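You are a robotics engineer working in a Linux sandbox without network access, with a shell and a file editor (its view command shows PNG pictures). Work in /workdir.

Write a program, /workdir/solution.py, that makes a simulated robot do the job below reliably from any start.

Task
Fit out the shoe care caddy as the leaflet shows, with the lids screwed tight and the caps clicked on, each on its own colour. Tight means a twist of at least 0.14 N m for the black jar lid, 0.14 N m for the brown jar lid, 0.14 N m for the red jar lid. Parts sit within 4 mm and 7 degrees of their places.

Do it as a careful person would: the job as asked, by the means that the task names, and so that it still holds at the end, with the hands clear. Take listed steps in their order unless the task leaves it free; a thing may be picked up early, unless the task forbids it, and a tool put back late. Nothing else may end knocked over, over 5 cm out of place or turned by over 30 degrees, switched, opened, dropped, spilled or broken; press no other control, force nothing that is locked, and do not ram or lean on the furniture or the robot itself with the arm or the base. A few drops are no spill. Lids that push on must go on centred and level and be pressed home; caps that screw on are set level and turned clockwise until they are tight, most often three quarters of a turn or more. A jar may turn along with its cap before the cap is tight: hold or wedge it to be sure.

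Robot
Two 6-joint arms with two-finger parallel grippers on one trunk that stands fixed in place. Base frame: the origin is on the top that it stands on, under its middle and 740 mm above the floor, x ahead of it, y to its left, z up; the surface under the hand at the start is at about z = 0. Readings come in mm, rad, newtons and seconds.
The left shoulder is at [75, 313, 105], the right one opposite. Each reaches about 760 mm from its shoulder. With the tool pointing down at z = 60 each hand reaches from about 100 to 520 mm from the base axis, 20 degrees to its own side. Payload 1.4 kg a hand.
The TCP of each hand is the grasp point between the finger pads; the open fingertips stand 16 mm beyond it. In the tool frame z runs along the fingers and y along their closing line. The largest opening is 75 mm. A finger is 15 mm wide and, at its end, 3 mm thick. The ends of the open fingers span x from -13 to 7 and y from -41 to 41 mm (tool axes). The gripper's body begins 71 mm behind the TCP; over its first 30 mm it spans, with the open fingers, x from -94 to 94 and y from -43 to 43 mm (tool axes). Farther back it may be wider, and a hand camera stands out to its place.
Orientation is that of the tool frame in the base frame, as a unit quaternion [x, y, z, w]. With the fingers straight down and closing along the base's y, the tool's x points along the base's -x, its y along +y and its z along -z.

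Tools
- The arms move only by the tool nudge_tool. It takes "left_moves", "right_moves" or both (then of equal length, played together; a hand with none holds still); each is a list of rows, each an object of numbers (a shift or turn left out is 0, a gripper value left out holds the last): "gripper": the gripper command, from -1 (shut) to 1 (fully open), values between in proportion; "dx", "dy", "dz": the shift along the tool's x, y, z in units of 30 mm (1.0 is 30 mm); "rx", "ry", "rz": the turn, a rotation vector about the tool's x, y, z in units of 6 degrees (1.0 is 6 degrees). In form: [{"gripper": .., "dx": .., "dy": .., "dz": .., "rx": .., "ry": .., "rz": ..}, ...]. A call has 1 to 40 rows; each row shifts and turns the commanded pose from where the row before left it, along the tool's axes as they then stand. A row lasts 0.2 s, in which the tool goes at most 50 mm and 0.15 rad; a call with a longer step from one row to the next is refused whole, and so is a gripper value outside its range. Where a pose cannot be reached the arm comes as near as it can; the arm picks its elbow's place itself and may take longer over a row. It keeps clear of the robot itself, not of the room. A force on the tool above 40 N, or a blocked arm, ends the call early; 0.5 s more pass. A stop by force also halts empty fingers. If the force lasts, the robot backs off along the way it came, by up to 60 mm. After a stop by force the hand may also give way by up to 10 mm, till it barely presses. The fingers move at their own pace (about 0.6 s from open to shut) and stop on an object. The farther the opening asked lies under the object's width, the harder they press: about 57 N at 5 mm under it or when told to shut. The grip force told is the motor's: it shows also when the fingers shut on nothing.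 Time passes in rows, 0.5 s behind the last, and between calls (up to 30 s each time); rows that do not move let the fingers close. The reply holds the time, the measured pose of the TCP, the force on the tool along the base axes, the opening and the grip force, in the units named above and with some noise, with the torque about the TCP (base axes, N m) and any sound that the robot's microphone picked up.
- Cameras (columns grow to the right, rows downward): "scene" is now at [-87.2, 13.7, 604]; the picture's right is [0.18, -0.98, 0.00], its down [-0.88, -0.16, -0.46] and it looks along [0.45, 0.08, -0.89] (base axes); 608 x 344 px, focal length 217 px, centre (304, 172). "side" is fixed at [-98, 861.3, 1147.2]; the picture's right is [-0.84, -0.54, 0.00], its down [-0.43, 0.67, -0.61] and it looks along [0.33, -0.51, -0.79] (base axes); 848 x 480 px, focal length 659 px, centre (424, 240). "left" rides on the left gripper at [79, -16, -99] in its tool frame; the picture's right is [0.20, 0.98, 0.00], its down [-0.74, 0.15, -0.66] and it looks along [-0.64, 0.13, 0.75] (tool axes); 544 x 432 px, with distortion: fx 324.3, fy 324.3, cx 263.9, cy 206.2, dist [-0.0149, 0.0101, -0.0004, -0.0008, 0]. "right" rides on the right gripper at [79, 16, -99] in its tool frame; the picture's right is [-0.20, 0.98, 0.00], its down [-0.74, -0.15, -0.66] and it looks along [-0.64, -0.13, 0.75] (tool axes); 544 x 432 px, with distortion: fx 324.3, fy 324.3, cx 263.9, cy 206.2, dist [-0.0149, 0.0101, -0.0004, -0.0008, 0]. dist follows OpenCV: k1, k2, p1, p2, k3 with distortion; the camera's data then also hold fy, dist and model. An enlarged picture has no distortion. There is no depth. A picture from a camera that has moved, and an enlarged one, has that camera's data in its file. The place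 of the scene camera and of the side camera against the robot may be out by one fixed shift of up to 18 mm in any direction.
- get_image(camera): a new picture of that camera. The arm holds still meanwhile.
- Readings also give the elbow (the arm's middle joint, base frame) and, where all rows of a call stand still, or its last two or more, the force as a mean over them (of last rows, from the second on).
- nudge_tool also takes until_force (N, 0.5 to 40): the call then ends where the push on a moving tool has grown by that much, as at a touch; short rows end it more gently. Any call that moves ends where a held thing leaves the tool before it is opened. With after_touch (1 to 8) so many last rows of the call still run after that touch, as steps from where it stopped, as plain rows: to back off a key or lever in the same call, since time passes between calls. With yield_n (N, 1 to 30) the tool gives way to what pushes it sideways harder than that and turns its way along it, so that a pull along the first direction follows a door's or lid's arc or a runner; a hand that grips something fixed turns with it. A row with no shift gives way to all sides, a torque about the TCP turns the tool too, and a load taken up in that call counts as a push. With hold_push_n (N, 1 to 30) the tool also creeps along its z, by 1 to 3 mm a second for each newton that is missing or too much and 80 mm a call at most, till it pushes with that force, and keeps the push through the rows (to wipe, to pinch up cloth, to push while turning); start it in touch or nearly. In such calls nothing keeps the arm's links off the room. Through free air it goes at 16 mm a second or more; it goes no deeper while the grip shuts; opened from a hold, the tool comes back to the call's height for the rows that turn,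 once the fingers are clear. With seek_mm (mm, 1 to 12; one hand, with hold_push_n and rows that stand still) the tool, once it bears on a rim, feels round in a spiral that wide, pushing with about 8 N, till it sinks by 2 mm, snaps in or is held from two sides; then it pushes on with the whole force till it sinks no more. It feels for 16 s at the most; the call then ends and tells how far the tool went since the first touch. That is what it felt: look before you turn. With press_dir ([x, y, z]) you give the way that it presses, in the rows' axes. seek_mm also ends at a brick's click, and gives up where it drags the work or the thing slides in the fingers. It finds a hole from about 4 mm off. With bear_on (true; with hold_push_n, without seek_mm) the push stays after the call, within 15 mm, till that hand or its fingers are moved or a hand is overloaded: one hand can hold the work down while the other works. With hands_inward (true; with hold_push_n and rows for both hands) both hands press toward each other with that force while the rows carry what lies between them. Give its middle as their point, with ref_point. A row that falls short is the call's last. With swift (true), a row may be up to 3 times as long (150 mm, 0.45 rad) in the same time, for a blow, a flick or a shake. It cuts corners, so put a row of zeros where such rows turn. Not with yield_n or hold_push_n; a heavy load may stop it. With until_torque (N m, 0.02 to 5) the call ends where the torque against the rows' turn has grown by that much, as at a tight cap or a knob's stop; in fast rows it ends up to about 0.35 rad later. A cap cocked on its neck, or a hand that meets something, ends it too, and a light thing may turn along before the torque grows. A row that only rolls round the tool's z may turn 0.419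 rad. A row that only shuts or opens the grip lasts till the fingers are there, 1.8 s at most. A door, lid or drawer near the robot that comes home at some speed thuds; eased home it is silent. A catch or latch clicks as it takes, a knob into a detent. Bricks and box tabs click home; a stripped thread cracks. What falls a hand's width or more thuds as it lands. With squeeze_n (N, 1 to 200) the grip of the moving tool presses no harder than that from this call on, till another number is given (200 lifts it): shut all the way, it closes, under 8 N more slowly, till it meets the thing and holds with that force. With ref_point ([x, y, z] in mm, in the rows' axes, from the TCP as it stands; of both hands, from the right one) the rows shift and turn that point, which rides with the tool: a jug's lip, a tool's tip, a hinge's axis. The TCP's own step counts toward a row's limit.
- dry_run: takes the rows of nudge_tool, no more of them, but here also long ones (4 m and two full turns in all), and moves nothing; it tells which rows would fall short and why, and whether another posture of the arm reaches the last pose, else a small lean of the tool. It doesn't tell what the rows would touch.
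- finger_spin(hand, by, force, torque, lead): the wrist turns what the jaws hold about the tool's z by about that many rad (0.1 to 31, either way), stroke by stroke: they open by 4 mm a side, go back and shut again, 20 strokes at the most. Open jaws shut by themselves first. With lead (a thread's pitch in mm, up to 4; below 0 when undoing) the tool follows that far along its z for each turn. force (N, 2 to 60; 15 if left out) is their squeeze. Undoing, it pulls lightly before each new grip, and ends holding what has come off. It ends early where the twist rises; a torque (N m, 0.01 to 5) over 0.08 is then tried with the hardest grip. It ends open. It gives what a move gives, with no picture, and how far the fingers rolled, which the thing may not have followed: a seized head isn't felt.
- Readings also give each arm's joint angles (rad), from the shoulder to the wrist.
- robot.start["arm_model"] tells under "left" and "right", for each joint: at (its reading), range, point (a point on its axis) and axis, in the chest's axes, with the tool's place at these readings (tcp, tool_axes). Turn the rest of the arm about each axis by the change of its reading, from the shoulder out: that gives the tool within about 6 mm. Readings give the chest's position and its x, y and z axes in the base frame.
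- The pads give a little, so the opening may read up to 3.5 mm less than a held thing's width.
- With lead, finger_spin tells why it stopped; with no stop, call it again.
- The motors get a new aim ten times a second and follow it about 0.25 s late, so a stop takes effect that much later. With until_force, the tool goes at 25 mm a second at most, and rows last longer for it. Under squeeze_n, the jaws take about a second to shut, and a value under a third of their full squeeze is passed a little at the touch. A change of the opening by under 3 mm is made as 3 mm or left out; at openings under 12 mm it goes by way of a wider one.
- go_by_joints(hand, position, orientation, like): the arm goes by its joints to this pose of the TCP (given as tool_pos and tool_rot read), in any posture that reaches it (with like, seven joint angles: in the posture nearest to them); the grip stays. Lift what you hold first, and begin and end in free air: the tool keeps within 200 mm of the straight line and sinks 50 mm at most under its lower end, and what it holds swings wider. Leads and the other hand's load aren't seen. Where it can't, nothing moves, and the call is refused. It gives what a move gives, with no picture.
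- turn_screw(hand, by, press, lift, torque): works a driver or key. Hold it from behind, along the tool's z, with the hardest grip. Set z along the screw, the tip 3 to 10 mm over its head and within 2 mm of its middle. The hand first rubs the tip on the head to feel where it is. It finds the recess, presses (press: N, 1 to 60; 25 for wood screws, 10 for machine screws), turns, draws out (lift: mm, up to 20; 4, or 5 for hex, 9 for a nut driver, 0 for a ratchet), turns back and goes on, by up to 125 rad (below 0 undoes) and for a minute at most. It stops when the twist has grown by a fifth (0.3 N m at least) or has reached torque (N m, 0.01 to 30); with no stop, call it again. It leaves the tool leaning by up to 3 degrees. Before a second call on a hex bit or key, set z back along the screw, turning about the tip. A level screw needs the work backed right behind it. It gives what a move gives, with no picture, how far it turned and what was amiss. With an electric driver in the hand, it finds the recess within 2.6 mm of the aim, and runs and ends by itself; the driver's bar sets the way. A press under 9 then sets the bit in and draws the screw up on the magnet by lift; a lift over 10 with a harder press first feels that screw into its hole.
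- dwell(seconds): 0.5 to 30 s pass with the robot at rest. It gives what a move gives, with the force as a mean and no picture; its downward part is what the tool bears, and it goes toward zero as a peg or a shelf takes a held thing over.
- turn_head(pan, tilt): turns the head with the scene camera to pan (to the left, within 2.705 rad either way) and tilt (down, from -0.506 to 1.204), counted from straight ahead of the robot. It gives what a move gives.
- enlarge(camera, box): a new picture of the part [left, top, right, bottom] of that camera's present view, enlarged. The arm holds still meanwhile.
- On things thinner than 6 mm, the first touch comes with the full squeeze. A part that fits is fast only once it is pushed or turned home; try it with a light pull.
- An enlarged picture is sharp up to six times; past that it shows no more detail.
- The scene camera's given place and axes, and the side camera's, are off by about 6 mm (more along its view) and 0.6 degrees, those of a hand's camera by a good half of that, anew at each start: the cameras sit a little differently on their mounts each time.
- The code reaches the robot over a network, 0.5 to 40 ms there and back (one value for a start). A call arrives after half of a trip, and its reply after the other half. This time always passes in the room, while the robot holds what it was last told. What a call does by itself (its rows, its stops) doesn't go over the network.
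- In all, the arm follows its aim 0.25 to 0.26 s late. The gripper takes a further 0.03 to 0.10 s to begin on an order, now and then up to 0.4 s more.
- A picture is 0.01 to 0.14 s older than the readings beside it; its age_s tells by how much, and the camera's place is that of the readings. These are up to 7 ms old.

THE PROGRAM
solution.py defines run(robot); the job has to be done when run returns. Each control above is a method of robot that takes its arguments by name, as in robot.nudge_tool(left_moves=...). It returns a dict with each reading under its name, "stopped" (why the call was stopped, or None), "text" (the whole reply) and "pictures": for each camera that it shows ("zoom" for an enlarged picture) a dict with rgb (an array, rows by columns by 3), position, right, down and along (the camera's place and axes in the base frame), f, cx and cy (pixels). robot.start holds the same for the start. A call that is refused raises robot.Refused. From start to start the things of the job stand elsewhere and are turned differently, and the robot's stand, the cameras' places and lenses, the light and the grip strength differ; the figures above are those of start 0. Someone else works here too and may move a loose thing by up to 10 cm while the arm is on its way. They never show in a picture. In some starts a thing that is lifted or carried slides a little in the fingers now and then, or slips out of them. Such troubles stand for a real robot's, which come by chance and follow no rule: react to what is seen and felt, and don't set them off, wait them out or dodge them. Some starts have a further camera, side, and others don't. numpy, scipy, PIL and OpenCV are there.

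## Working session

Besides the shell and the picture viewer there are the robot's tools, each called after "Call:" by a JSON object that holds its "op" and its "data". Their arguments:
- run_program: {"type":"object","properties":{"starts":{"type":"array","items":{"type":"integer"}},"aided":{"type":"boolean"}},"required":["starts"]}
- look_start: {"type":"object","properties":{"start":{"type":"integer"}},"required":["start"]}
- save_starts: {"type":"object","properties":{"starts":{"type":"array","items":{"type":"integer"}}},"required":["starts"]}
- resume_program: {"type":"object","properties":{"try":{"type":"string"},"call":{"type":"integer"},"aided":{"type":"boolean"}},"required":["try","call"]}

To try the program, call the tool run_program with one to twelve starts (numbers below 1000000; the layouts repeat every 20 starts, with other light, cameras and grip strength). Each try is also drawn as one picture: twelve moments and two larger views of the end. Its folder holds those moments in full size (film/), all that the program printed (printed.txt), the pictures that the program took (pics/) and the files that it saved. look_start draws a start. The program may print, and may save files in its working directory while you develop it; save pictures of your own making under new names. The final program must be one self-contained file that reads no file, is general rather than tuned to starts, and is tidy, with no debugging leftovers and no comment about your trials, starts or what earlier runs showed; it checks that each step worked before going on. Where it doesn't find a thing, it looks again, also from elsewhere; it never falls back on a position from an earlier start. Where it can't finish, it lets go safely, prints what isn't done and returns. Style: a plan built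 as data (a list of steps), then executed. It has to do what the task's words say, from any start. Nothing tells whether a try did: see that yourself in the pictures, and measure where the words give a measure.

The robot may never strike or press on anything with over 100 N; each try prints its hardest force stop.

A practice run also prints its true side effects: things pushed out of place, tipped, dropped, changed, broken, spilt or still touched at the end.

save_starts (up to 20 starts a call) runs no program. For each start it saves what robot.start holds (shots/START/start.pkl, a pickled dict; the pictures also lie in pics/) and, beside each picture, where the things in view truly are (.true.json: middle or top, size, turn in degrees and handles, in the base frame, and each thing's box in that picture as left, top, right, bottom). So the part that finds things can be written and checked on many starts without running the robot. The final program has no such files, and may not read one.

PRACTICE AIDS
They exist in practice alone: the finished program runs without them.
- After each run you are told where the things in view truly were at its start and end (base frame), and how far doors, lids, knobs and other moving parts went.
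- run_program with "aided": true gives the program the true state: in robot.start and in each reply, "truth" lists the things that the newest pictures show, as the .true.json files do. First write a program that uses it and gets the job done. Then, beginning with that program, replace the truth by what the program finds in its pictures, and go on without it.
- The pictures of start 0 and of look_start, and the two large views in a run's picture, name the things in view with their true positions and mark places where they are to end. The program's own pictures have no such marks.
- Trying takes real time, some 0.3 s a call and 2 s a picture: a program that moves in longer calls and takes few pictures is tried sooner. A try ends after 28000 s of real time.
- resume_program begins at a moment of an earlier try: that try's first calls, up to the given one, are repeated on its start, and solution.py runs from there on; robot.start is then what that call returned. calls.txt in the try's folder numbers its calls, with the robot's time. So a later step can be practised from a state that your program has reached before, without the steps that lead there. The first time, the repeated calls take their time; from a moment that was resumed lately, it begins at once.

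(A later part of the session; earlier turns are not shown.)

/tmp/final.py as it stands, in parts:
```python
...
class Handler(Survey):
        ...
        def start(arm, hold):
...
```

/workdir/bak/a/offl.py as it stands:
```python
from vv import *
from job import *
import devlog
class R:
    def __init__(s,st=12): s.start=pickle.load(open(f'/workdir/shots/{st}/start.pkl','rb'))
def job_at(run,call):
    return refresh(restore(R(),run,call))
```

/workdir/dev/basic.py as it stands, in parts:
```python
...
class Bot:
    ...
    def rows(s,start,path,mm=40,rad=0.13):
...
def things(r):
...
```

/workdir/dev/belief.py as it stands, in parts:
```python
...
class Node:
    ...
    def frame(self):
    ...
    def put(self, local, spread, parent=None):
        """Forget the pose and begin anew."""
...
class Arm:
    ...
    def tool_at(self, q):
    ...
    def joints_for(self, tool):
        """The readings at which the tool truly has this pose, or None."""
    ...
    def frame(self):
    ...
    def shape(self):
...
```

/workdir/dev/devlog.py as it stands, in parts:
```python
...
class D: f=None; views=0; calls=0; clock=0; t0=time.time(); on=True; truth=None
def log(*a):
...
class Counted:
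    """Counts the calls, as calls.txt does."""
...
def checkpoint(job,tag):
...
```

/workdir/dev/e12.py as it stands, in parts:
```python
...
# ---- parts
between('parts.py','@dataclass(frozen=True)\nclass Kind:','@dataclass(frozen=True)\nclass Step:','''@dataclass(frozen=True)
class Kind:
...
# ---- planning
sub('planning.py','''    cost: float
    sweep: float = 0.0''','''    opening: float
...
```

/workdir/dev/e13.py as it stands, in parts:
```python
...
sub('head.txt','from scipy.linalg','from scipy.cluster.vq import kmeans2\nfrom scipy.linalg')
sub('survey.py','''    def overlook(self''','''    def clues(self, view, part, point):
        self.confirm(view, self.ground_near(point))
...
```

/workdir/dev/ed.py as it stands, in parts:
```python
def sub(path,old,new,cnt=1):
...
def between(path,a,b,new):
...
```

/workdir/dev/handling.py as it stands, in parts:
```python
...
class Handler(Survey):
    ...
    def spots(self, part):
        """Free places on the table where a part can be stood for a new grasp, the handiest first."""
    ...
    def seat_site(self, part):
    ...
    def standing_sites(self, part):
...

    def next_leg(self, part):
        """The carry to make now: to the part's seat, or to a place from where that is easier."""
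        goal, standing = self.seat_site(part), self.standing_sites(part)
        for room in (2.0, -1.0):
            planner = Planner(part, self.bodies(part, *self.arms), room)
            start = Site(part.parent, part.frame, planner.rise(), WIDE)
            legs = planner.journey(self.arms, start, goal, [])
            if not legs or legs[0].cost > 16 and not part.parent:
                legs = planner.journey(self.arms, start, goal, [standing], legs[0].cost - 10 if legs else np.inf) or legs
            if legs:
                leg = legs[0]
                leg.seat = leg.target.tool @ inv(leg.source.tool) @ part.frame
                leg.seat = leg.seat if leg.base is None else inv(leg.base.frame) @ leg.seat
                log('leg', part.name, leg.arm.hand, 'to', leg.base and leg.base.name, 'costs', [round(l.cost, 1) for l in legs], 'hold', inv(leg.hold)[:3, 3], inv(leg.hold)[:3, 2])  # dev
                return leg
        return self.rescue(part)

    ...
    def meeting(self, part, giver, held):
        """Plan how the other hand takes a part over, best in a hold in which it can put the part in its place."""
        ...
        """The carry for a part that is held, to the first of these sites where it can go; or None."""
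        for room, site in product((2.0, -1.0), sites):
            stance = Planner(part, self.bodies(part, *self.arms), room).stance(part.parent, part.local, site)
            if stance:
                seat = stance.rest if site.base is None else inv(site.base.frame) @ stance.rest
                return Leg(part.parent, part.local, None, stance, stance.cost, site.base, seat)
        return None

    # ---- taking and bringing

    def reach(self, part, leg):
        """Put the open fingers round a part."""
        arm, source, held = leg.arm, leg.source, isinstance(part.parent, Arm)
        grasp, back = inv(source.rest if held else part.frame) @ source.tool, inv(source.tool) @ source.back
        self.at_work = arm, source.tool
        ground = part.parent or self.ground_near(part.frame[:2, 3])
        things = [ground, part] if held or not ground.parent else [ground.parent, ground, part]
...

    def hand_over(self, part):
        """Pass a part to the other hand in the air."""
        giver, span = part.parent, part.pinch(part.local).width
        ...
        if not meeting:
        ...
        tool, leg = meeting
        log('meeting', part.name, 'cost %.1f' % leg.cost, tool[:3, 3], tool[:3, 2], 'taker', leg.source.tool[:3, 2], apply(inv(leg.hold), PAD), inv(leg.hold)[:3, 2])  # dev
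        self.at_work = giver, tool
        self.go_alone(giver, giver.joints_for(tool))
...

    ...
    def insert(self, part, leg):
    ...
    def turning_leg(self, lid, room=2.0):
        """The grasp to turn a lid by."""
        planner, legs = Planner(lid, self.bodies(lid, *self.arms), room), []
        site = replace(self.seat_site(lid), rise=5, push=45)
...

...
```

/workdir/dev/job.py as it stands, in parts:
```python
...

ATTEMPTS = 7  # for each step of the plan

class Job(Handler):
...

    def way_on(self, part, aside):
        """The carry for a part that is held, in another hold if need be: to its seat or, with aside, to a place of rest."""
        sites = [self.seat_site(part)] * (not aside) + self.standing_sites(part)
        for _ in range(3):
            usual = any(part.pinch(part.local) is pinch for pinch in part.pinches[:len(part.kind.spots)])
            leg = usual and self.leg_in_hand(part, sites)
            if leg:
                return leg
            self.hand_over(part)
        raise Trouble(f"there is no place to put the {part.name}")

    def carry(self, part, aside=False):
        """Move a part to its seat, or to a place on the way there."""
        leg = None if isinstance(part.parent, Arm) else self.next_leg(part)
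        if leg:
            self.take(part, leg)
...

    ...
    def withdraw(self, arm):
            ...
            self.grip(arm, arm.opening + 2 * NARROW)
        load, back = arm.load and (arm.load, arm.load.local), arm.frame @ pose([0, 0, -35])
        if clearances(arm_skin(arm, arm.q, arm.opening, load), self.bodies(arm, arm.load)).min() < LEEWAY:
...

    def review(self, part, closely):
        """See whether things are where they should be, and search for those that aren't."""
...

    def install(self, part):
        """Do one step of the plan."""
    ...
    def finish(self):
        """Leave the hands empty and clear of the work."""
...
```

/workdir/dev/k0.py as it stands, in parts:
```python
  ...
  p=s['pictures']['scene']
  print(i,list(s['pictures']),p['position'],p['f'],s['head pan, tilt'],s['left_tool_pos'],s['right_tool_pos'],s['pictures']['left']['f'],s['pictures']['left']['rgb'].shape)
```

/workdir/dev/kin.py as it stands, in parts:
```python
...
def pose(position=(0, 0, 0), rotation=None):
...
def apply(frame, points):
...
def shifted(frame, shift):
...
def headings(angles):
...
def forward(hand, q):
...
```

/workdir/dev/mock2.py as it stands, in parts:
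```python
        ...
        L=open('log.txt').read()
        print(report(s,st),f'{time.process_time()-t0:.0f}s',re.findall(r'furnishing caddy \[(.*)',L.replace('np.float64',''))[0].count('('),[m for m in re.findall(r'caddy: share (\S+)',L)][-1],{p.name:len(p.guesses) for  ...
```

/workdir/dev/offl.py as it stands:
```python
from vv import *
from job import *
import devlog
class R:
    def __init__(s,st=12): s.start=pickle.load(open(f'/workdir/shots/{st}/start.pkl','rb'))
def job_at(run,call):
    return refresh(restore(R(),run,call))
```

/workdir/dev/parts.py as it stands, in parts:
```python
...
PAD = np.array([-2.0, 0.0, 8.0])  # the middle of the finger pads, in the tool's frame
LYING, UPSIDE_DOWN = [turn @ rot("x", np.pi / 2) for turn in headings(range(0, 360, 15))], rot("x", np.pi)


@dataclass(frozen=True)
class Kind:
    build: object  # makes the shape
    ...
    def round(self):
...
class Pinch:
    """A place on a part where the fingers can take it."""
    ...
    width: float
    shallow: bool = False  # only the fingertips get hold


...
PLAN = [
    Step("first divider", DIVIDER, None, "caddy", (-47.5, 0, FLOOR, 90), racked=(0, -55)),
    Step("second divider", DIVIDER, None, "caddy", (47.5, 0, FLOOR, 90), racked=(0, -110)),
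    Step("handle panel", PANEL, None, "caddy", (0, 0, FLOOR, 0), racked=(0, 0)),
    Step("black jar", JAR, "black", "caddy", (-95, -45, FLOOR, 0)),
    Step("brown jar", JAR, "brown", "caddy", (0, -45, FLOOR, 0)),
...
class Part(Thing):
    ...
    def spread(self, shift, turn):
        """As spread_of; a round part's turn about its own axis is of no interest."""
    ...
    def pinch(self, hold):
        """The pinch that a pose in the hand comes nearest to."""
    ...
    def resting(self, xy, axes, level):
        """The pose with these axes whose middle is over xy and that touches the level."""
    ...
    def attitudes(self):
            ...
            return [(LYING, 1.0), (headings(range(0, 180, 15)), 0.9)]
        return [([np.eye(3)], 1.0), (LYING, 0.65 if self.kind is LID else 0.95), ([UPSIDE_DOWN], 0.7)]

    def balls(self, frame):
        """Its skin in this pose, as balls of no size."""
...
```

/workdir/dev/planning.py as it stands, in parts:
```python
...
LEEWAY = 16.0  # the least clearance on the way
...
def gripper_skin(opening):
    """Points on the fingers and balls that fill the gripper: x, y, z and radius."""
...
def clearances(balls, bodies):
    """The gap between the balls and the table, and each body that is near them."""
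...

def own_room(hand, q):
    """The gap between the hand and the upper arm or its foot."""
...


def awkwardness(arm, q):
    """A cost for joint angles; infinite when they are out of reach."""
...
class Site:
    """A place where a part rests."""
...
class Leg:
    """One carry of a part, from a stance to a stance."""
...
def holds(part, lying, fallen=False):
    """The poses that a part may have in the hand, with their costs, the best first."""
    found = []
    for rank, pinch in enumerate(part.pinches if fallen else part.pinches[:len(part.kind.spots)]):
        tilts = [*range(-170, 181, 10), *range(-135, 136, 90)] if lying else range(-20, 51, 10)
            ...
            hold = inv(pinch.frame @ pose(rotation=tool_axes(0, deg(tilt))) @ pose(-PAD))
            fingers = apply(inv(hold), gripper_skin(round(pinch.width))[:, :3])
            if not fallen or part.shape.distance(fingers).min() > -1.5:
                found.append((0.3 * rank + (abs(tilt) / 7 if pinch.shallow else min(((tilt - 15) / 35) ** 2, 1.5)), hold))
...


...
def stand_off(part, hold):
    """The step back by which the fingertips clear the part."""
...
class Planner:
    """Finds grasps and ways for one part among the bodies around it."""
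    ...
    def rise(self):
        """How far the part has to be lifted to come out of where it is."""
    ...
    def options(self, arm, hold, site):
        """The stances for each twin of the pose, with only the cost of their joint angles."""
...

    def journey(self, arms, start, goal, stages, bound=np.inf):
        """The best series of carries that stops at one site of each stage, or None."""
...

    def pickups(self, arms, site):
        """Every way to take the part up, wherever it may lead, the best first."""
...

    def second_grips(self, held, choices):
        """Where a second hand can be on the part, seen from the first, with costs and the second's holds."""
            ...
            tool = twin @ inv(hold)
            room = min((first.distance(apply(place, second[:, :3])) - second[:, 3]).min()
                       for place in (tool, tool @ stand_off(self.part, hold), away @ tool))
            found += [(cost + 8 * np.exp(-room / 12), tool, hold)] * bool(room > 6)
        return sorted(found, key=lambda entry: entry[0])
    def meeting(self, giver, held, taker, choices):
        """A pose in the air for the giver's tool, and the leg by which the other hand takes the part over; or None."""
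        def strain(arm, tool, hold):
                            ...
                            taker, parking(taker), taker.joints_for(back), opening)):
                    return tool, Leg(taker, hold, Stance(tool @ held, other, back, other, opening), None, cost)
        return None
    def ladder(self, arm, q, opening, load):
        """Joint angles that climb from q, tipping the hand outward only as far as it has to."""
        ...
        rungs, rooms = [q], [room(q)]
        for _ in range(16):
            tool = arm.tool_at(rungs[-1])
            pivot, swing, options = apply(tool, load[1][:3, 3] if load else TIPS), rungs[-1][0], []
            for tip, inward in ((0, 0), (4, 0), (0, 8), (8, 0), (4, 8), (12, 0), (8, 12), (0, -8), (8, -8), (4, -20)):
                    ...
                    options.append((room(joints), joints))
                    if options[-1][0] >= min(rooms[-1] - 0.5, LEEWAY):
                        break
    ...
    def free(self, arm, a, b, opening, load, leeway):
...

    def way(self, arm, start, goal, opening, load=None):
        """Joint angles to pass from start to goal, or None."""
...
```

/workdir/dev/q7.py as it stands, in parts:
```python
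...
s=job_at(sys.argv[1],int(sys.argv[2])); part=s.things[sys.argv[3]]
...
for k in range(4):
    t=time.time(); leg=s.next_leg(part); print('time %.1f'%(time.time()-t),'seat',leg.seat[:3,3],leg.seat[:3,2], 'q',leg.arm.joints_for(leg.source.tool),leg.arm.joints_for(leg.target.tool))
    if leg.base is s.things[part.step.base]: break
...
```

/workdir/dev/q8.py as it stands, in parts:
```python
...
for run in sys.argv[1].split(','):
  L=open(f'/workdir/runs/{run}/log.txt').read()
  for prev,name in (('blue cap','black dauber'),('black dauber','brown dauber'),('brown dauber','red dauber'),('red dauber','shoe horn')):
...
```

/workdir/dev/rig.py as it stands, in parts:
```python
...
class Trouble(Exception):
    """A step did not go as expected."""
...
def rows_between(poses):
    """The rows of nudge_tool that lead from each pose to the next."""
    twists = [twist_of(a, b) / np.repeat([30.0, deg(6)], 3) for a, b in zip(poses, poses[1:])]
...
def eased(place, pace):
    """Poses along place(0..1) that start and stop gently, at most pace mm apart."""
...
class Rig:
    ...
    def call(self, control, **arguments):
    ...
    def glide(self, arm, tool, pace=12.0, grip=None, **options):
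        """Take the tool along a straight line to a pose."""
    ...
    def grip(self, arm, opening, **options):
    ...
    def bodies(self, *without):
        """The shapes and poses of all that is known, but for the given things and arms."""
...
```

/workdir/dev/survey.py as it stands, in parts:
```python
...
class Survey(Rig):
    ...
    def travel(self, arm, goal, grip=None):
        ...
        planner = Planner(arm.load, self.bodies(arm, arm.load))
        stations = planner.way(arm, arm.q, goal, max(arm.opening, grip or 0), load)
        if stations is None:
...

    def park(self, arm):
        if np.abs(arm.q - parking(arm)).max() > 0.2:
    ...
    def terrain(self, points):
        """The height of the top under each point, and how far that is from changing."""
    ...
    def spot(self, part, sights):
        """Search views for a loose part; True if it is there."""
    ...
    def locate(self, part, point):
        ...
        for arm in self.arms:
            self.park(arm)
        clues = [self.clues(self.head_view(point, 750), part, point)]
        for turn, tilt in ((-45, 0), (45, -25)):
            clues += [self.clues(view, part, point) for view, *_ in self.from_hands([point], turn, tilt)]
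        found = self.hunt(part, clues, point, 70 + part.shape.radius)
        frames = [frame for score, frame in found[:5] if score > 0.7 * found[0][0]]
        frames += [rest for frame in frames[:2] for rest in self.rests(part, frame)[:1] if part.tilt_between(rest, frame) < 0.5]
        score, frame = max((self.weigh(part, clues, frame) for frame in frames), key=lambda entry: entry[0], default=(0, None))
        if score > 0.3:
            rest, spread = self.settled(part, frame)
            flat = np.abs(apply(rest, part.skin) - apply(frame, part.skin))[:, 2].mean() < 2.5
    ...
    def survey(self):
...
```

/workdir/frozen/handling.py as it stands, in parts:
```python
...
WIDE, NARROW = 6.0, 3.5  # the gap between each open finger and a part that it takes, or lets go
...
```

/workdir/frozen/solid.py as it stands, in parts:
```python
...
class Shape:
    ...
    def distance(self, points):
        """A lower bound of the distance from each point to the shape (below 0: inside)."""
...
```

```bash
cd /workdir/dev; W=165 ./lg 041_start10 | sed -E 's/np.float64//g; s/array//g' | grep -v "^view" | grep -E "hunt|weigh|located|rescue|meeting|^#|TROUBLE|panel: share| left: | right: |seated|found" | sed -E 's/M=\[[^]]*\]//' | head -75
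```

```text
#93 t=211.1 l n=1 tool=[387.62 321.85 198.86] F=[-0.2 -0.2 -1.]  w=0.0 ff=40.0 
#94 t=215.7 l n=19 tool=[17.63 693.26 237.11] F=[0.7 0.9 0.4]  w=0.0 ff=40.0 
 hunt handle panel [((2.08), ([355., 448., 19.]), ([0.12, -0.99, -0.1])), ((1.93), ([344., 442., 37.]), ([0.19, -0.98, -0.06]
#101 t=226.7 l n=19 tool=[270.62 462.46 162.5] F=[0.4 -0.8 -0.2]  w=0.0 ff=40.3 
#103 t=231.9 l n=16 tool=[337.79 350.99 155.79] F=[-1. -0.3 -0.3]  w=0.0 ff=40.2 
 hunt handle panel [((1.68), ([346., 441., 22.]), ([0.03, -1. , -0.01])), ((1.65), ([356., 452., 14.]), ([0.07, -1. , 0.01]))
 weigh handle panel 0.72 [347.17 444.96 23.99] [0.01 -1. 0.01] [(0.82, 377), (0.8, 361), (0.7, 282)]
 weigh handle panel 0.72 [347.22 445.01 23.97] [0.01 -1. 0.01] [(0.82, 377), (0.8, 361), (0.7, 283)]
 weigh handle panel 0.72 [347.19 444.97 23.99] [0.01 -1. 0.01] [(0.82, 377), (0.8, 361), (0.7, 282)]
 weigh handle panel 0.72 [347.15 444.91 24.] [0.01 -1. 0.01] [(0.82, 377), (0.81, 361), (0.7, 282)]
 weigh handle panel 0.72 [347.19 444.96 24.] [-0.01 1. 0.01] [(0.82, 377), (0.8, 361), (0.7, 282)]
 located handle panel flat False 0.72
found handle panel True [347.19 444.97 23.99] [0.01 -1. 0.01]
rescue handle panel left 0.0 cost 3.8 hold [0. 5.5 106.] [-0. -1. 0.] 32.0
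#115 t=246.0 l n=6 g=32.0 tool=[302.41 463.8 78.94] F=[0.2 0.4 -0.8]  w=32.0 ff=0.1 
 fit v62 handle panel: share 0.93 n 181 blur 4.1 d [-1.09 -2.03 -0.37] [-0.33 -0.43 0.51] chi 1.8
#117 t=248.3 l n=7 tool=[303.91 463.72 40.52] F=[0. -0.1 -0.1]  w=32.0 ff=0.0 
 fit v63 handle panel: share 0.94 n 163 blur 0.8 d [0.57 0.31 0.32] [0.02 -0.12 -0.01] chi 1.8
#119 t=249.6 l n=1 tool=[303.75 463.47 36.38] F=[-0.2 -0.7 0.4]  w=32.0 ff=0.0 
#120 t=250.5 l n=1 {'squeeze_n': 200} g=0.0 tool=[303.83 463.29 36.08] F=[0. -0.9 1.7]  w=19.0 ff=55.2 
#121 t=251.8 l n=4 tool=[304.41 463.62 49.89] F=[0.3 0.1 -1.9]  w=19.0 ff=55.0 
 fit v64 handle panel: share 0.92 n 137 blur 2.8 d [0.14 0.04 -0.11] [-0.08 -0.11 -0.12] chi 0.4
meeting handle panel cost 7.0 [291.43 58.22 200.72] [0.52 -0.69 -0.51] taker [0.23 0.68 -0.7] [-62. 0. 84.] [0.64 0. -0.77]
#123 t=261.1 l n=36 tool=[292.14 60.99 226.97] F=[0.1 -0.2 0.]  w=18.9 ff=55.1 
#124 t=262.0 l n=2 tool=[290.17 57.25 202.84] F=[-0.3 -0.5 0.5]  w=18.9 ff=54.5 
 fit v65 handle panel: share 0.28 n 134 blur 0.4 d [0.03 0.04 0.01] [-0.02 -0.01 -0.06] chi 0.3
 fit v65 handle panel: share 0.71 n 149 blur 8.1 d [-1.81 7.96 -0.] [1.45 0.15 0.05] chi 2.1
 fit v66 handle panel: share 0.89 n 142 blur 2.1 d [1.49 -0.99 -1.63] [-1.38 0.43 -0.03] chi 3.3
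#127 t=270.6 r n=35 g=18.0 tool=[223.81 -20.58 219.29] F=[-0.6 -1.4 -0.7]  w=17.8 ff=0.0 
 fit v67 left: share 0.88 n 102 blur 6.0 d [3.29 2.27 -0.47] [0.48 0.11 0.51] chi 1.8
 fit v67 handle panel: share 0.79 n 158 blur 1.0 d [0.55 1.74 0.04] [-0.31 -0.18 0.05] chi 3.9
#129 t=271.7 r n=1 tool=[225.61 -24.81 213.82] F=[0.3 0.4 1.4]  w=17.8 ff=0.0 
#130 t=273.8 r n=8 tool=[236.21 8.13 179.77] F=[-0.1 -1. 0.]  w=17.8 ff=0.1 
 fit v68 left: share 0.86 n 61 blur 1.2 d [0.31 -0.37 -1.29] [-0.11 -0.09 0.28] chi 2.7
 fit v68 handle panel: share 0.86 n 94 blur 0.8 d [0.35 -0.36 -0.04] [-0.07 -0.02 0.] chi 1.1
#132 t=275.1 r n=1 {'squeeze_n': 200} g=0.0 tool=[237.4 8.14 179.14] F=[-0.4 0. 1.]  w=5.4 ff=55.3 
#133 t=276.1 l n=1 g=32.0 tool=[289.37 56.73 202.57] F=[0. -0.2 0.3]  w=32.0 ff=0.1 
#134 t=277.8 l n=6 tool=[268.46 81.63 225.49] F=[0.5 0.3 -0.7]  w=32.0 ff=0.1 
#135 t=285.7 l n=36 tool=[16.33 691.95 233.77] F=[0. 0.6 0.8]  w=32.0 ff=0.0 
 fit v69 handle panel: share 0.81 n 71 blur 2.5 d [1.42 -0.22 -0.57] [-0.17 -0.49 0.22] chi 1.2
#137 t=288.9 r n=11 tool=[196.27 94.72 188.92] F=[0.7 1.1 -0.6]  w=5.4 ff=54.8 
 fit v70 handle panel: share 0.89 n 74 blur 1.2 d [0.64 0.18 -0.11] [0.06 -0.09 -0.16] chi 0.9
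#139 t=291.1 r n=6 tool=[196.51 92.86 148.5] F=[-0.2 -1.2 -2.2]  w=5.4 ff=54.5 
 fit v71 handle panel: share 0.89 n 72 blur 0.6 d [0.65 0.07 -0.23] [0.02 -0.25 -0.07] chi 0.5
#142 t=293.2 r n=3 tool=[196.24 94.31 142.29] F=[0. 0.9 -0.2]  w=5.4 ff=55.1 
#143 t=294.9 r n=6 tool=[196.85 94.2 133.49] F=[-0.5 0. -1.1]  w=5.4 ff=55.1 
#144 t=296.7 r n=6 tool=[197.28 93.8 122.59] F=[0.2 1.3 -0.1]  w=5.4 ff=54.4 
#145 t=298.4 r n=6 tool=[197.5 93.68 114.02] F=[-0.5 -0.7 -0.7]  w=5.4 ff=54.6 
#146 t=300.2 r n=6 tool=[196.8 93.97 105.89] F=[-0.3 -0.4 -0.5]  w=5.4 ff=54.7 
#147 t=301.9 r n=6 tool=[197.51 94.28 96.88] F=[0.1 0.2 4.4]  w=5.4 ff=55.2 
#148 t=302.9 r n=2 tool=[197.91 94.37 97.69] F=[-0.6 -1.9 -2.4]  w=5.4 ff=54.9 
#149 t=303.8 r n=1 g=13.0 tool=[198.1 94.77 97.97] F=[-0.5 -0.8 -0.8]  w=13.4 ff=0.0 
#150 t=306.1 r n=9 tool=[169.12 88.41 135.21] F=[0.3 -1.5 -0.4]  w=13.4 ff=0.1 
 fit v73 handle panel: share 0.79 n 110 blur 2.0 d [0.11 0.03 0.13] [-0.25 -0.18 0.27] chi 0.9
seated handle panel [0. 0.02 0.07 -0.17 -0.2 0.15] [(0.79, 110), (0.0, 0)] [265.0, 105.0, 66.0] y14 t0
#153 t=308.2 r n=1 tool=[170.91 88.2 135.27] F=[-0.2 -0.6 0.4]  w=13.4 ff=0.0 
#154 t=310.1 r n=7 tool=[149.19 81.31 162.25] F=[0.3 0.9 -0.1]  w=13.4 ff=0.1 
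```

View /workdir/runs/041_start10/film.png

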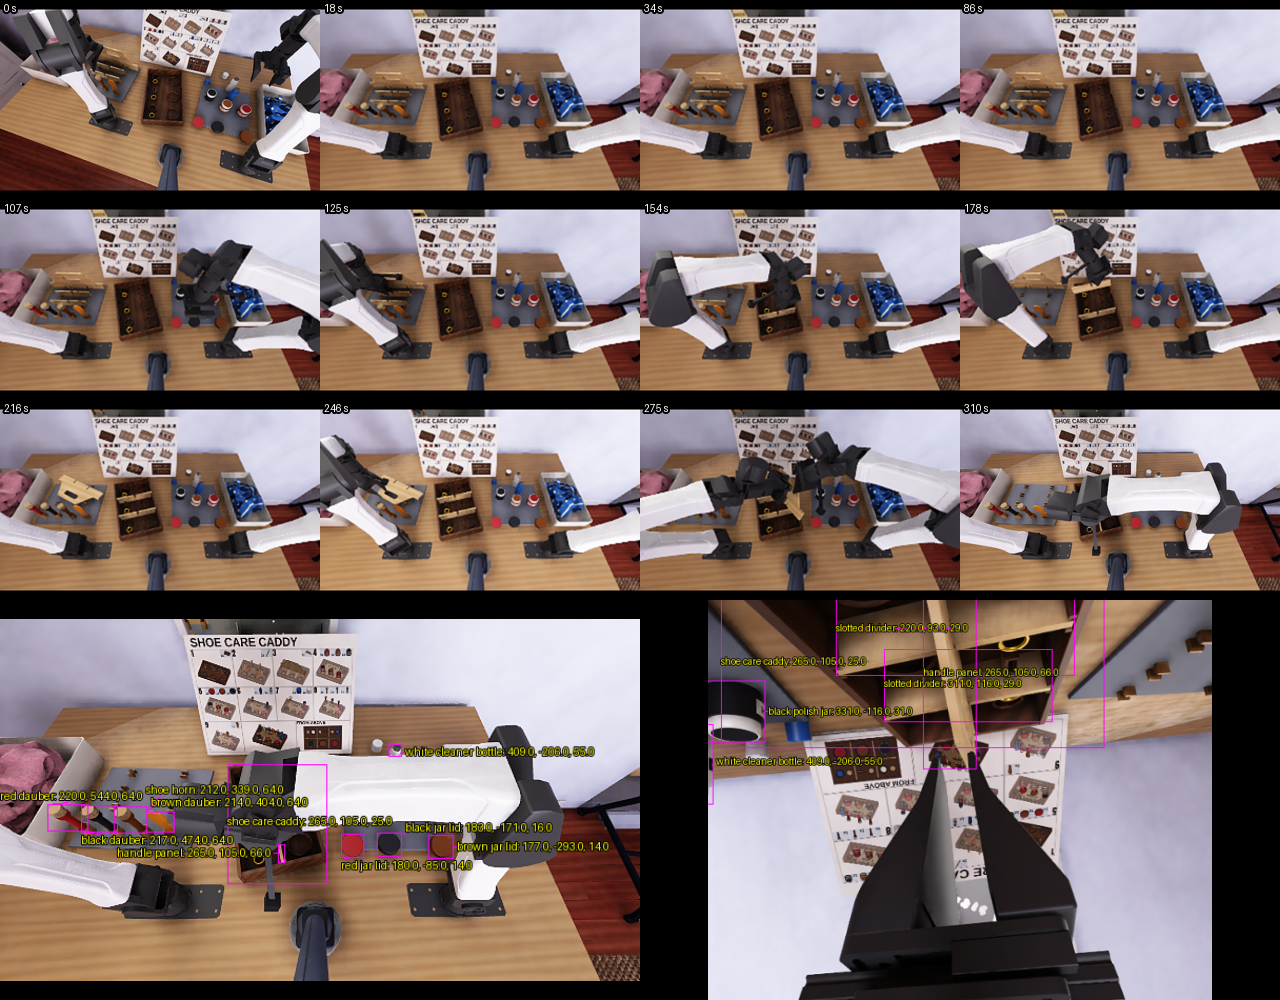

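```bash
cd /workdir/dev && cat > e14.py <<'E'
from ed import *
sub('planning.py','''        for _ in range(16):
            tool = arm.tool_at(rungs[-1])
''','''        for count in range(16):
            tool, enough = arm.tool_at(rungs[-1]), min(rooms[-1] + (2 if count > 4 else -0.5), LEEWAY)
''')
sub('planning.py','if options[-1][0] >= min(rooms[-1] - 0.5, LEEWAY):','if options[-1][0] >= enough:')
between('planning.py','    def way(self, arm',None,'''    def way(self, arm, start, goal, opening, load=None, leeway=LEEWAY):
        """Joint angles to pass from start to goal, or None."""
        (up, up_rooms), (down, down_rooms) = (self.ladder(arm, q, opening, load) for q in (start, goal))
        pairs = [(i, j) for i in range(len(up)) for j in range(len(down)) if min(up_rooms[i], down_rooms[j]) >= leeway]
        pairs.sort(key=lambda pair: sum(pair) + 0.5 * max(pair))
        for i, j in pairs[:40:2] + pairs[40::6] + pairs[-1:]:
            if self.free(arm, up[i], down[j], opening, load, leeway):
                return up[:i + 1] + down[j::-1]
        for (i, j), (shoulder, elbow, pitch) in product(pairs[-1:], ((0.0, 1.3, 0.9), (-0.4, 1.5, 0.8), (0.2, 0.8, 0.5))):
            high = np.array([(up[i][0] + down[j][0]) / 2, shoulder, elbow, pitch, 0.0, (up[i][5] + down[j][5]) / 2])
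            if all(self.free(arm, q, high, opening, load, leeway) for q in (up[i], down[j])):
                return up[:i + 1] + [high] + down[j::-1]
        return None
''')
between('survey.py','        stations = planner.way(arm, arm.q','    def park(','''        for leeway in (LEEWAY, 8.0):
            stations = planner.way(arm, arm.q, goal, max(arm.opening, grip or 0), load, leeway)
            if stations:
                return self.follow(arm, stations[1:], grip)
        raise Trouble(f"there is no free way for the {arm.hand} arm")

''')
between('job.py','        load, back = arm.load and','    def review(','''        try:
            self.park(arm)
        except Trouble:
            load, back = arm.load and (arm.load, arm.load.local), arm.frame @ pose([0, 0, -35])
            if not load and awkwardness(arm, arm.joints_for(back)) < np.inf:
                self.glide(arm, back, pace=8)
            self.follow(arm, Planner(arm.load, []).ladder(arm, arm.q, arm.opening, load)[0][1:5], pace=10)
            self.park(arm)

''')
E
python e14.py && cat > drop.py <<'E'
"""Practice only: lets each part fall once on its way, to test the recovery."""
from job import *
import traceback
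class Clumsy(Job):
    def screw(self,lid): pass
    def bring(self,part,leg):
        self.dropping = part if part.name in self.todrop else None
        try: super().bring(part,leg)
        finally: self.dropping=None
    def follow(self,arm,stations,grip=None,pace=40.0):
        part=getattr(self,'dropping',None)
        if not part: return super().follow(arm,stations,grip,pace)
        self.dropping=None; self.todrop.remove(part.name); poses=[]
        for a,b in zip([arm.q,*stations],stations): poses+=eased(lambda s:forward(arm.hand,a+s*(b-a)),pace)
        poses=poses[:int(self.rng.integers(7,16))]; rows=rows_between([arm.aimed,*poses])
        rows[max(len(rows)-3,0)]['gripper']=min(1.0,(arm.opening+14)/37.5-1)
        self.call('nudge_tool',**{arm.hand+'_moves':rows}); arm.aimed=poses[-1]
        log('DROP',part.name,len(rows),arm.frame[:3,3])
        self.grip(arm,0)
        raise RuntimeError('not dropped')
def dropping(robot,names,steps=PLAN,job=None):
    if job is None:
        job=Clumsy(Counted(robot)); job.survey(); checkpoint(job,'survey')
    job.__class__=Clumsy; job.todrop=list(names); job.rng=np.random.default_rng(int(abs(robot.start['left_tool_pos'][0])*10))
    for step in steps:
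        part=job.things[step.name]; base=job.things[step.base]
        if part.done or isinstance(base,Part) and not base.done: continue
        c=D.calls
        try: job.install(part); log('RESULT ok',part.name,D.calls-c)
        except Exception as e:
            log('RESULT FAIL',part.name,D.calls-c,repr(e),'' if isinstance(e,Trouble) else traceback.format_exc())
            try: job.finish()
            except Exception: log(traceback.format_exc())
            if any(a.load for a in job.arms): break
    job.finish()
E
sed -i 's/devlog.py \/workdir/devlog.py drop.py \/workdir/' freeze && sed -i 's/^ATTEMPTS = 7/ATTEMPTS = 7/' job.py && ./freeze && cat > /workdir/solution.py <<'E'
import os; os.environ['OMP_NUM_THREADS']='1'
import sys; sys.path.insert(0,'/workdir/frozen')
import job; job.ATTEMPTS=4
from drop import *
def run(robot):
    dropping(robot,[s.name for s in PLAN])
E
python q7.py 039_start9 $(ls ../runs/039_start9/ck | sort -n | head -1 | cut -d. -f1) "blue bottle" 2>&1 | tail -4 | cut -c1-200;  python q7.py 039_start4 $(ls ../runs/039_start4/ck | sort -n | head -1 | cut -d. -f1) "blue cap" 2>&1 | tail -4 | cut -c1-200
```

```text
 [  -0.      0.      1.      7.95]
 [   0.      0.      0.      1.  ]] True
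leg blue bottle right to caddy costs [np.float64(2.5)] hold [-4.62  0.   66.83] [ 0.34  0.   -0.94]
time 2.2 seat [114.  49.   8.] [-0.  0.  1.] q [0.02 0.25 1.74 0.85 0.04 0.08] [ 1.09  0.17  1.84  0.89 -0.19 -0.61]
           ~~~~~~~~~~~^^^^^^
  File "/workdir/dev/handling.py", line 66, in rescue
    raise Trouble(f"the {part.name} can't be reached")
rig.Trouble: the blue cap can't be reached
```

```bash
cd /workdir/dev && cat > q10.py <<'E'
from offl import *
import time
s=job_at(sys.argv[1],int(sys.argv[2])); part=s.things[sys.argv[3]]; devlog.D.on=False
import handling; handling.log=print
print(part.frame.round(2),part.known)
for room,margin in ((0.0,WIDE),(-1.0,NARROW),(-3,2.5)):
    t=time.time(); pl=Planner(part,s.bodies(part,*s.arms),room,fallen=True)
    P=pl.pickups(s.arms,Site(part.parent,part.frame,pl.rise(),margin)); print(room,len(P),'t %.1f'%(time.time()-t))
    for leg in P[:4]:
        t=time.time(); g=pl.second_grips(leg.hold,holds(part,False)); m=s.meeting(part,leg.arm,leg.hold)
        print('  ',leg.arm.hand,'%.1f'%leg.cost,apply(inv(leg.hold),PAD),inv(leg.hold)[:3,2],'grips',len(g),m and m[1].cost,'t %.1f'%(time.time()-t))
    if P: break
E
python q10.py 039_start4 $(ls ../runs/039_start4/ck | sort -n | head -1 | cut -d. -f1) "blue cap"; python q10.py 039_start4 $(ls ../runs/039_start4/ck | sort -n | head -1 | cut -d. -f1) "white cap"
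```

```text
[[   1.     -0.      0.    456.37]
 [   0.      1.      0.   -173.52]
 [  -0.     -0.      1.      8.02]
 [   0.      0.      0.      1.  ]] True
0.0 28 t 4.4
   right 1.9 [ 0.  0. 17.] [ 0.17  0.   -0.98] grips 0 None t 2.3
   right 2.2 [ 0.  0. 17.] [ 0.  0. -1.] grips 0 None t 2.3
   right 2.4 [ 0.  0. 14.] [ 0.17  0.   -0.98] grips 0 None t 2.3
   right 2.4 [-0.  0. 17.] [ 0.34  0.   -0.94] grips 0 None t 2.3
[[  0.07   0.    -1.   493.62]
 [ -1.     0.    -0.07 -98.7 ]
 [ -0.     1.     0.    14.95]
 [  0.     0.     0.     1.  ]] True
0.0 8 t 2.7
   right 4.7 [ 0.  0. 14.] [-0.94  0.   -0.34] grips 0 None t 1.9
   right 4.9 [-0.  0. 14.] [-0.98  0.   -0.17] grips 2 None t 2.2
   right 5.1 [-0.  0.  9.] [-0.94  0.   -0.34] grips 2 None t 2.2
   right 5.2 [ 0.  0. 17.] [-0.98  0.   -0.17] grips 0 None t 1.5
```

```bash
cd /workdir/dev && grep -H "^leg" ../runs/03[89]_*/log.txt | grep "to None" | sed -E 's/np.float64//g; s/..\/runs\///; s/\/log.txt//; s/ +/ /g' | cut -c1-150 | grep -E "cap|bottle" | head -24
```

```text
039_start1:leg blue cap right to None costs [(14.6), (7.4)] hold [7.07 0. 9.76] [-0.71 0. 0.71]
039_start17:leg white bottle right to None costs [(6.5), (6.2)] hold [-7.53 0. 56.64] [0.98 0. 0.17]
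039_start4:leg blue bottle right to None costs [(9.4), (7.2)] hold [-7.53 0. 41.64] [0.98 0. 0.17]
039_start4:leg blue bottle right to None costs [(8.9), (7.1)] hold [-7.53 0. 56.64] [0.98 0. 0.17]
039_start4:leg blue bottle right to None costs [(11.0), (8.2)] hold [-7.53 0. 56.64] [0.98 0. 0.17]
039_start4:leg blue bottle right to None costs [(10.8), (8.2)] hold [-7.53 0. 56.64] [0.98 0. 0.17]
039_start4:leg blue bottle right to None costs [(9.2), (7.8)] hold [-7.53 0. 56.64] [0.98 0. 0.17]
039_start4:leg blue bottle right to None costs [(10.7), (8.1)] hold [-7.53 0. 56.64] [0.98 0. 0.17]
039_start4:leg blue bottle right to None costs [(9.9), (7.9)] hold [-7.53 0. 56.64] [0.98 0. 0.17]
039_start8:leg blue bottle right to None costs [(3.0), (2.8)] hold [-4.62 0. 66.83] [ 0.34 0. -0.94]
039_start8:leg blue cap right to None costs [(4.5), (4.2)] hold [-4.62 0. 23.83] [ 0.34 0. -0.94]
039_start9:leg white bottle right to None costs [(6.6), (6.9)] hold [-7.53 0. 41.64] [0.98 0. 0.17]
```

```bash
cd /workdir/dev && cat > e15.py <<'E'
from ed import *
between('parts.py','    shallow: bool = False','@dataclass(frozen=True)\nclass Step:','''    usual: bool  # fit for putting the part in its place
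    shallow: bool = False  # only the fingertips get hold


def pinches(kind):
    return ([Pinch(pose([x, 0, z]), kind.width, True) for x, z in kind.spots]
            + [Pinch(pose([x, 0, z]), width, False) for x, z, width in kind.spares]
            + [Pinch(pose([x, 8.5 - kind.width / 2, z], rot("y", deg(slant + flip)) @ rot("x", -np.pi / 2)), width, False, True)
               for x, z, width, slant in kind.edges for flip in (0, 180)])


''')
sub('planning.py','''enumerate(part.pinches if fallen else part.pinches[:len(part.kind.spots)]):''','''enumerate(pinch for pinch in part.pinches if pinch.usual or fallen):''')
sub('planning.py','''            fingers = apply(inv(hold), gripper_skin(round(pinch.width))[:, :3])
            if not fallen or part.shape.distance(fingers).min() > -1.5:''','''            if not fallen or overlap(part.shape, inv(hold), gripper_skin(round(pinch.width))) < 1.5:''')
sub('planning.py','''def own_room(''','''def overlap(shape, frame, balls):
    """How far balls, given in this frame, reach into a shape."""
    return (balls[:, 3] - shape.distance(apply(frame, balls[:, :3]))).max()


def own_room(''')
sub('planning.py','''            room = min((first.distance(apply(place, second[:, :3])) - second[:, 3]).min()
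                       for place in (tool, tool @ stand_off(self.part, hold), away @ tool))
''','''            room = -max(overlap(first, place, second) for place in (tool, tool @ stand_off(self.part, hold), away @ tool))
''')
sub('planning.py','''"""A pose in the air for the giver's tool, and the leg by which the other hand takes the part over; or None."""''','''"""The leg by which the other hand takes the part over somewhere in the air, or None."""''')
sub('planning.py','return tool, Leg(taker','return Leg(taker')
between('handling.py','    def next_leg(self, part):','    # ---- taking and bringing','''    def lying_sites(self, part):
        """Places on the table for a part to lie, those first from where it can be stood up."""
        bodies, planner = self.bodies(part, *self.arms), self.planner(part)
        rests = [part.resting(spot[:2, 3], turn, spot[2, 3]) for spot in self.spots(part)[:3] for turn in LYING[::3]]
        sites = [Site(None, rest, 15, WIDE) for rest in rests if np.ptp(self.terrain(apply(rest, part.skin))[0]) == 0
                 and clearances(part.balls(shifted(rest, 12 * UP)), bodies).min() > 10]
        goals, poor = self.standing_sites(part)[:2], []
        for site in sites:
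            if any(planner.leg(self.arms, site, goal, 25) for goal in goals):
                yield site
            else:
                poor.append(site)
        yield from poor

    def planner(self, part, room=2.0, fallen=False):
        return Planner(part, self.bodies(part, *self.arms), room, fallen)

    def next_leg(self, part):
        """The carry to make now: to the part's seat, or to a place from where that is easier."""
        goal, standing = self.seat_site(part), self.standing_sites(part)
        for room in (2.0, -1.0):
            planner = self.planner(part, room)
            start = Site(part.parent, part.frame, planner.rise(), WIDE)
            legs = planner.journey(self.arms, start, goal, [])
            if not legs or legs[0].cost > 16 and not part.parent:
                legs = planner.journey(self.arms, start, goal, standing, legs[0].cost - 10 if legs else np.inf) or legs
            if legs:
                leg = legs[0]
                leg.seat = leg.target.tool @ inv(leg.source.tool) @ part.frame
                leg.seat = leg.seat if leg.base is None else inv(leg.base.frame) @ leg.seat
                log('leg', part.name, leg.arm.hand, 'to', leg.base and leg.base.name, 'costs', [round(l.cost, 1) for l in legs], 'hold', inv(leg.hold)[:3, 3], inv(leg.hold)[:3, 2])  # dev
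                return leg
        return self.rescue(part)

    def rescue(self, part):
        """A grasp for a part that lies awkwardly: any from which there is a way on, best without laying it down."""
        for room, margin in ((0.0, WIDE), (-1.0, NARROW), (-3.0, 2.5)):
            planner = self.planner(part, room, fallen=True)
            legs = planner.pickups(self.arms, Site(part.parent, part.frame, planner.rise(), margin))
            log('rescue', part.name, room, [(l.arm.hand, round(l.cost, 1), apply(inv(l.hold), PAD).round(), inv(l.hold)[:3, 2]) for l in legs[:3]], len(legs))  # dev
            if legs:
                return next((leg for leg in legs[:6] + legs[6:30:4]
                             if leg.cost < legs[0].cost + 8 and self.onward(part, leg.arm, leg.hold)), legs[0])
        raise Trouble(f"the {part.name} can't be reached")

    def leg_to(self, part, arm, hold, sites, room):
        """The carry in this hold to the first of the sites where that can end, or None."""
        planner = self.planner(part, room)
        for site in sites:
            stance = planner.stance(arm, hold, site)
            if stance:
                seat = stance.rest if site.base is None else inv(site.base.frame) @ stance.rest
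                return Leg(arm, hold, None, stance, stance.cost, site.base, seat)
        return None

    def onward(self, part, arm, hold, aside=False):
        """The next leg for a part in this hold: to its seat (not with aside), to where it can stand,
        or into the other hand; or None."""
        sites = [self.seat_site(part)] * (not aside) + self.standing_sites(part)
        for room in (2.0, -1.0) * part.pinch(hold).usual:
            leg = self.leg_to(part, arm, hold, sites, room)
            if leg:
                return leg
        taker, = (other for other in self.arms if other is not arm)
        planner, choices = self.planner(part), []
        for cost, other in holds(part, False):
            stances = ((10 * (site is not sites[0]), planner.stance(taker, other, site)) for site in sites[:4])
            choices.append((cost + next((toll + stance.cost for toll, stance in stances if stance), 40), other))
        return planner.meeting(arm, hold, taker, choices)

''')
between('planning.py','    def journey(self','    def pickups(','''    def journey(self, arms, start, goal, stops, bound=np.inf):
        """The best carries by way of one of the stops, or straight if there are none; or None."""
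        if not stops:
            leg = self.leg(arms, start, goal, bound)
            return leg and [leg]
        best = None
        for stop in stops:
            last = self.leg(arms, stop, goal, bound)
            first = last and self.leg(arms, start, stop, bound - last.cost)
            if first:
                best, bound = [first, last], first.cost + last.cost - 2
        return best

''')
between('handling.py','    def hand_over(self','        self.at_work = giver, tool','''    def hand_over(self, part, leg):
        """Pass a part to the other hand in the air."""
        giver, span, away = part.parent, part.pinch(part.local).width, stand_off(part, part.local)
        tool = leg.source.rest @ inv(part.local)
        log('meeting', part.name, 'cost %.1f' % leg.cost, tool[:3, 3], tool[:3, 2], 'taker', leg.source.tool[:3, 2], apply(inv(leg.hold), PAD), inv(leg.hold)[:3, 2])  # dev
''')
sub('handling.py','''planner, legs = Planner(lid, self.bodies(lid, *self.arms), room), []''','''planner, legs = self.planner(lid, room), []''')
between('job.py','    def way_on(self','    def carry(','''    def way_on(self, part, aside):
        """The carry for a part that is held, after a change of hands if need be; at worst it is laid down."""
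        for _ in range(3):
            leg = self.onward(part, part.parent, part.local, aside)
            if not leg:
                break
            if leg.target:
                return leg
            self.hand_over(part, leg)
        leg = self.leg_to(part, part.parent, part.local, self.lying_sites(part), -1.5)
        if not leg:
            raise Trouble(f"there is no place to put the {part.name}")
        return leg

''')
sub('parts.py','''LYING, UPSIDE_DOWN = [turn @ rot("x", np.pi / 2) for turn in headings(range(0, 360, 15))], rot("x", np.pi)''','''LYING = [turn @ rot("x", np.pi / 2) for turn in headings(range(0, 360, 15))]''')
sub('parts.py','([UPSIDE_DOWN], 0.7)','([rot("x", np.pi)], 0.7)')
E
python e15.py && cat > q11.py <<'E'
from offl import *
import time
s=job_at(sys.argv[1],int(sys.argv[2])); devlog.D.on=False
import handling; handling.log=lambda *a:print(str(a).replace('np.float64','').replace('array','')[:200])
for n in sys.argv[3].split(','):
  part=s.things[n]; old=part.local,part.parent
  for nm,ax in (('lying',LYING[5]),('lying2',LYING[14]),('upside',rot('x',np.pi))):
    if nm=='upside' and not part.kind.round: continue
    sp=s.spots(part)[0]; part.put(part.resting(sp[:2,3],ax,sp[2,3]),part.spread(1,1)); t=time.time(); print('==',n,nm,sp[:3,3])
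    try:
        leg=s.next_leg(part)
        if not leg.target:
            l=s.onward(part,leg.arm,leg.hold); print('  onward',l and (l.arm.hand,'target' if l.target else 'meeting',round(l.cost,1)))
            if not l:
                l=s.leg_to(part,leg.arm,leg.hold,s.lying_sites(part),-1.5); print('  lay',l and l.seat[:3,2])
    except Trouble as e: print(e)
    print('  time %.1f'%(time.time()-t))
  part.put(old[0],part.spread(1,1),old[1])
E
ls ../runs/039_start9/ck | sort -n | tr '\n' ' '; grep checkpoint ../runs/039_start9/log.txt | sed -n '1p;7p;12p'
```

```text
35.pkl 60.pkl 86.pkl 115.pkl 136.pkl 156.pkl 178.pkl 272.pkl 378.pkl 487.pkl 531.pkl 552.pkl 579.pkl 605.pkl 630.pkl 654.pkl 678.pkl 702.pkl === checkpoint 35 survey
=== checkpoint 178 done red jar
=== checkpoint 552 done blue bottle
```

```bash
cd /workdir/dev && export OMP_NUM_THREADS=1; (python q11.py 039_start9 35 "first divider,black jar" > /tmp/a.txt 2>&1; python q11.py 039_start9 178 "black lid" >> /tmp/a.txt 2>&1) & python q11.py 039_start9 552 "white cap,black dauber,shoe horn" > /tmp/b.txt 2>&1; wait; cat /tmp/a.txt /tmp/b.txt | cut -c1-170
```

```text
== first divider lying [150.   0.   0.]
('rescue', 'first divider', 0.0, [('left', (7.6), ([-65.,   6.,  21.]), ([-0., -1.,  0.])), ('left', (10.4), ([-65.,   6.,  21.]), ([ 0.17, -0.98,  0.  ])), ('left', (13.
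  onward ('right', 'meeting', np.float64(5.6))
  time 4.7
== first divider lying2 [150.   0.   0.]
('rescue', 'first divider', 0.0, [('right', (8.0), ([65.,  6., 21.]), ([-0., -1.,  0.])), ('left', (8.5), ([65.,  6., 21.]), ([-0., -1.,  0.])), ('right', (11.0), ([65., 
  onward ('left', 'meeting', np.float64(3.9))
  time 6.2
== black jar lying [ 150. -125.    0.]
('leg', 'black jar', 'right', 'to', 'caddy', 'costs', [(16.6)], 'hold', ([-7.41,  0.  , 30.61]), ([ 0.77,  0.  , -0.64]))
  time 25.0
== black jar lying2 [ 150. -125.    0.]
('rescue', 'black jar', 0.0, [('left', (2.5), ([ 0.,  0., 27.]), ([-0.94,  0.  , -0.34])), ('right', (2.5), ([ 0.,  0., 27.]), ([ 1.,  0., -0.])), ('right', (2.5), ([ 0.,
  onward ('right', 'meeting', np.float64(15.7))
  time 29.9
== black jar upside [ 150. -125.    0.]
('rescue', 'black jar', 0.0, [('left', (2.7), ([ 0.,  0., 12.]), ([-0.34,  0.  ,  0.94])), ('left', (2.7), ([ 0.,  0., 12.]), ([-0.5 ,  0.  ,  0.87])), ('right', (2.7), (
  onward ('right', 'meeting', np.float64(5.5))
  time 27.8
== black lid lying [ 150. -125.    0.]
('leg', 'black lid', 'right', 'to', None, 'costs', [(10.3), (7.2)], 'hold', ([-7.41,  0.  , 18.61]), ([ 0.77,  0.  , -0.64]))
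  time 37.5
== black lid lying2 [ 150. -125.    0.]
('rescue', 'black lid', 0.0, [('left', (2.5), ([ 0.,  0., 10.]), ([-0.94,  0.  , -0.34])), ('right', (2.5), ([ 0.,  0., 10.]), ([ 1.,  0., -0.])), ('right', (2.5), ([ 0.,
  onward ('right', 'meeting', np.float64(10.0))
  time 78.2
== black lid upside [ 150. -125.    0.]
('rescue', 'black lid', 0.0, [('right', (4.6), ([0., 0., 1.]), ([0., 0., 1.])), ('right', (4.8), ([0., 0., 1.]), ([0.17, 0.  , 0.98])), ('right', (4.9), ([0., 0., 1.]), (
  onward ('left', 'meeting', np.float64(6.7))
  time 77.7
== white cap lying [ 250. -100.    8.]
('leg', 'white cap', 'right', 'to', 'white bottle', 'costs', [(6.2)], 'hold', ([-8.2 ,  0.  , 14.86]), ([ 0.94,  0.  , -0.34]))
  time 5.1
== white cap lying2 [ 250. -100.    8.]
('leg', 'white cap', 'right', 'to', 'white bottle', 'costs', [(14.1)], 'hold', ([ 7.53,  0.  , 20.36]), ([-0.98,  0.  , -0.17]))
  time 33.2
== white cap upside [ 250. -100.    8.]
('rescue', 'white cap', 0.0, [('right', (3.5), ([-0.,  0.,  4.]), ([-0.17,  0.  ,  0.98])), ('right', (3.5), ([0., 0., 4.]), ([0., 0., 1.])), ('right', (3.5), ([-0.,  0.,
  onward ('left', 'meeting', np.float64(6.9))
  time 66.3
== black dauber lying [ 250. -100.    8.]
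('leg', 'black dauber', 'right', 'to', 'caddy', 'costs', [(9.2)], 'hold', ([-8.2 ,  0.  , 96.86]), ([ 0.94,  0.  , -0.34]))
  time 2.3
== black dauber lying2 [ 250. -100.    8.]
('leg', 'black dauber', 'left', 'to', 'rack', 'costs', [(7.9), (5.1)], 'hold', ([ 7.53,  0.  , 99.36]), ([-0.98,  0.  , -0.17]))
  time 3.5
== black dauber upside [ 250. -100.    8.]
('rescue', 'black dauber', 0.0, [('right', (2.6), ([ 0.,  0., 55.]), ([-0.34,  0.  ,  0.94])), ('left', (2.7), ([ 0.,  0., 55.]), ([-0.34,  0.  ,  0.94])), ('right', (2.7
  onward ('left', 'meeting', np.float64(7.3))
  time 17.0
== shoe horn lying [ 250. -100.    8.]
('rescue', 'shoe horn', 0.0, [('right', (4.7), ([ 0.,  6., 12.]), ([ 0., -1.,  0.])), ('left', (4.9), ([ 0.,  6., 12.]), ([ 0., -1.,  0.])), ('right', (5.9), ([-0.,  6., 
  onward ('left', 'meeting', np.float64(2.6))
  time 3.0
== shoe horn lying2 [ 250. -100.    8.]
('rescue', 'shoe horn', 0.0, [('right', (5.7), ([-0.,  6., 30.]), ([-0., -1., -0.])), ('right', (5.9), ([-0.,  6., 30.]), ([ 0., -1.,  0.])), ('right', (6.3), ([-0.,  6.,
  onward ('left', 'meeting', np.float64(2.7))
  time 3.0
```

```bash
cd /workdir/dev && ./freeze && cat > /workdir/solution.py <<'E'
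import os; os.environ['OMP_NUM_THREADS']='1'
import sys; sys.path.insert(0,'/workdir/frozen')
import job; job.ATTEMPTS=4
from drop import *
def run(robot):
    dropping(robot,[s.name for s in PLAN])
E
```

```text
(no output)
```

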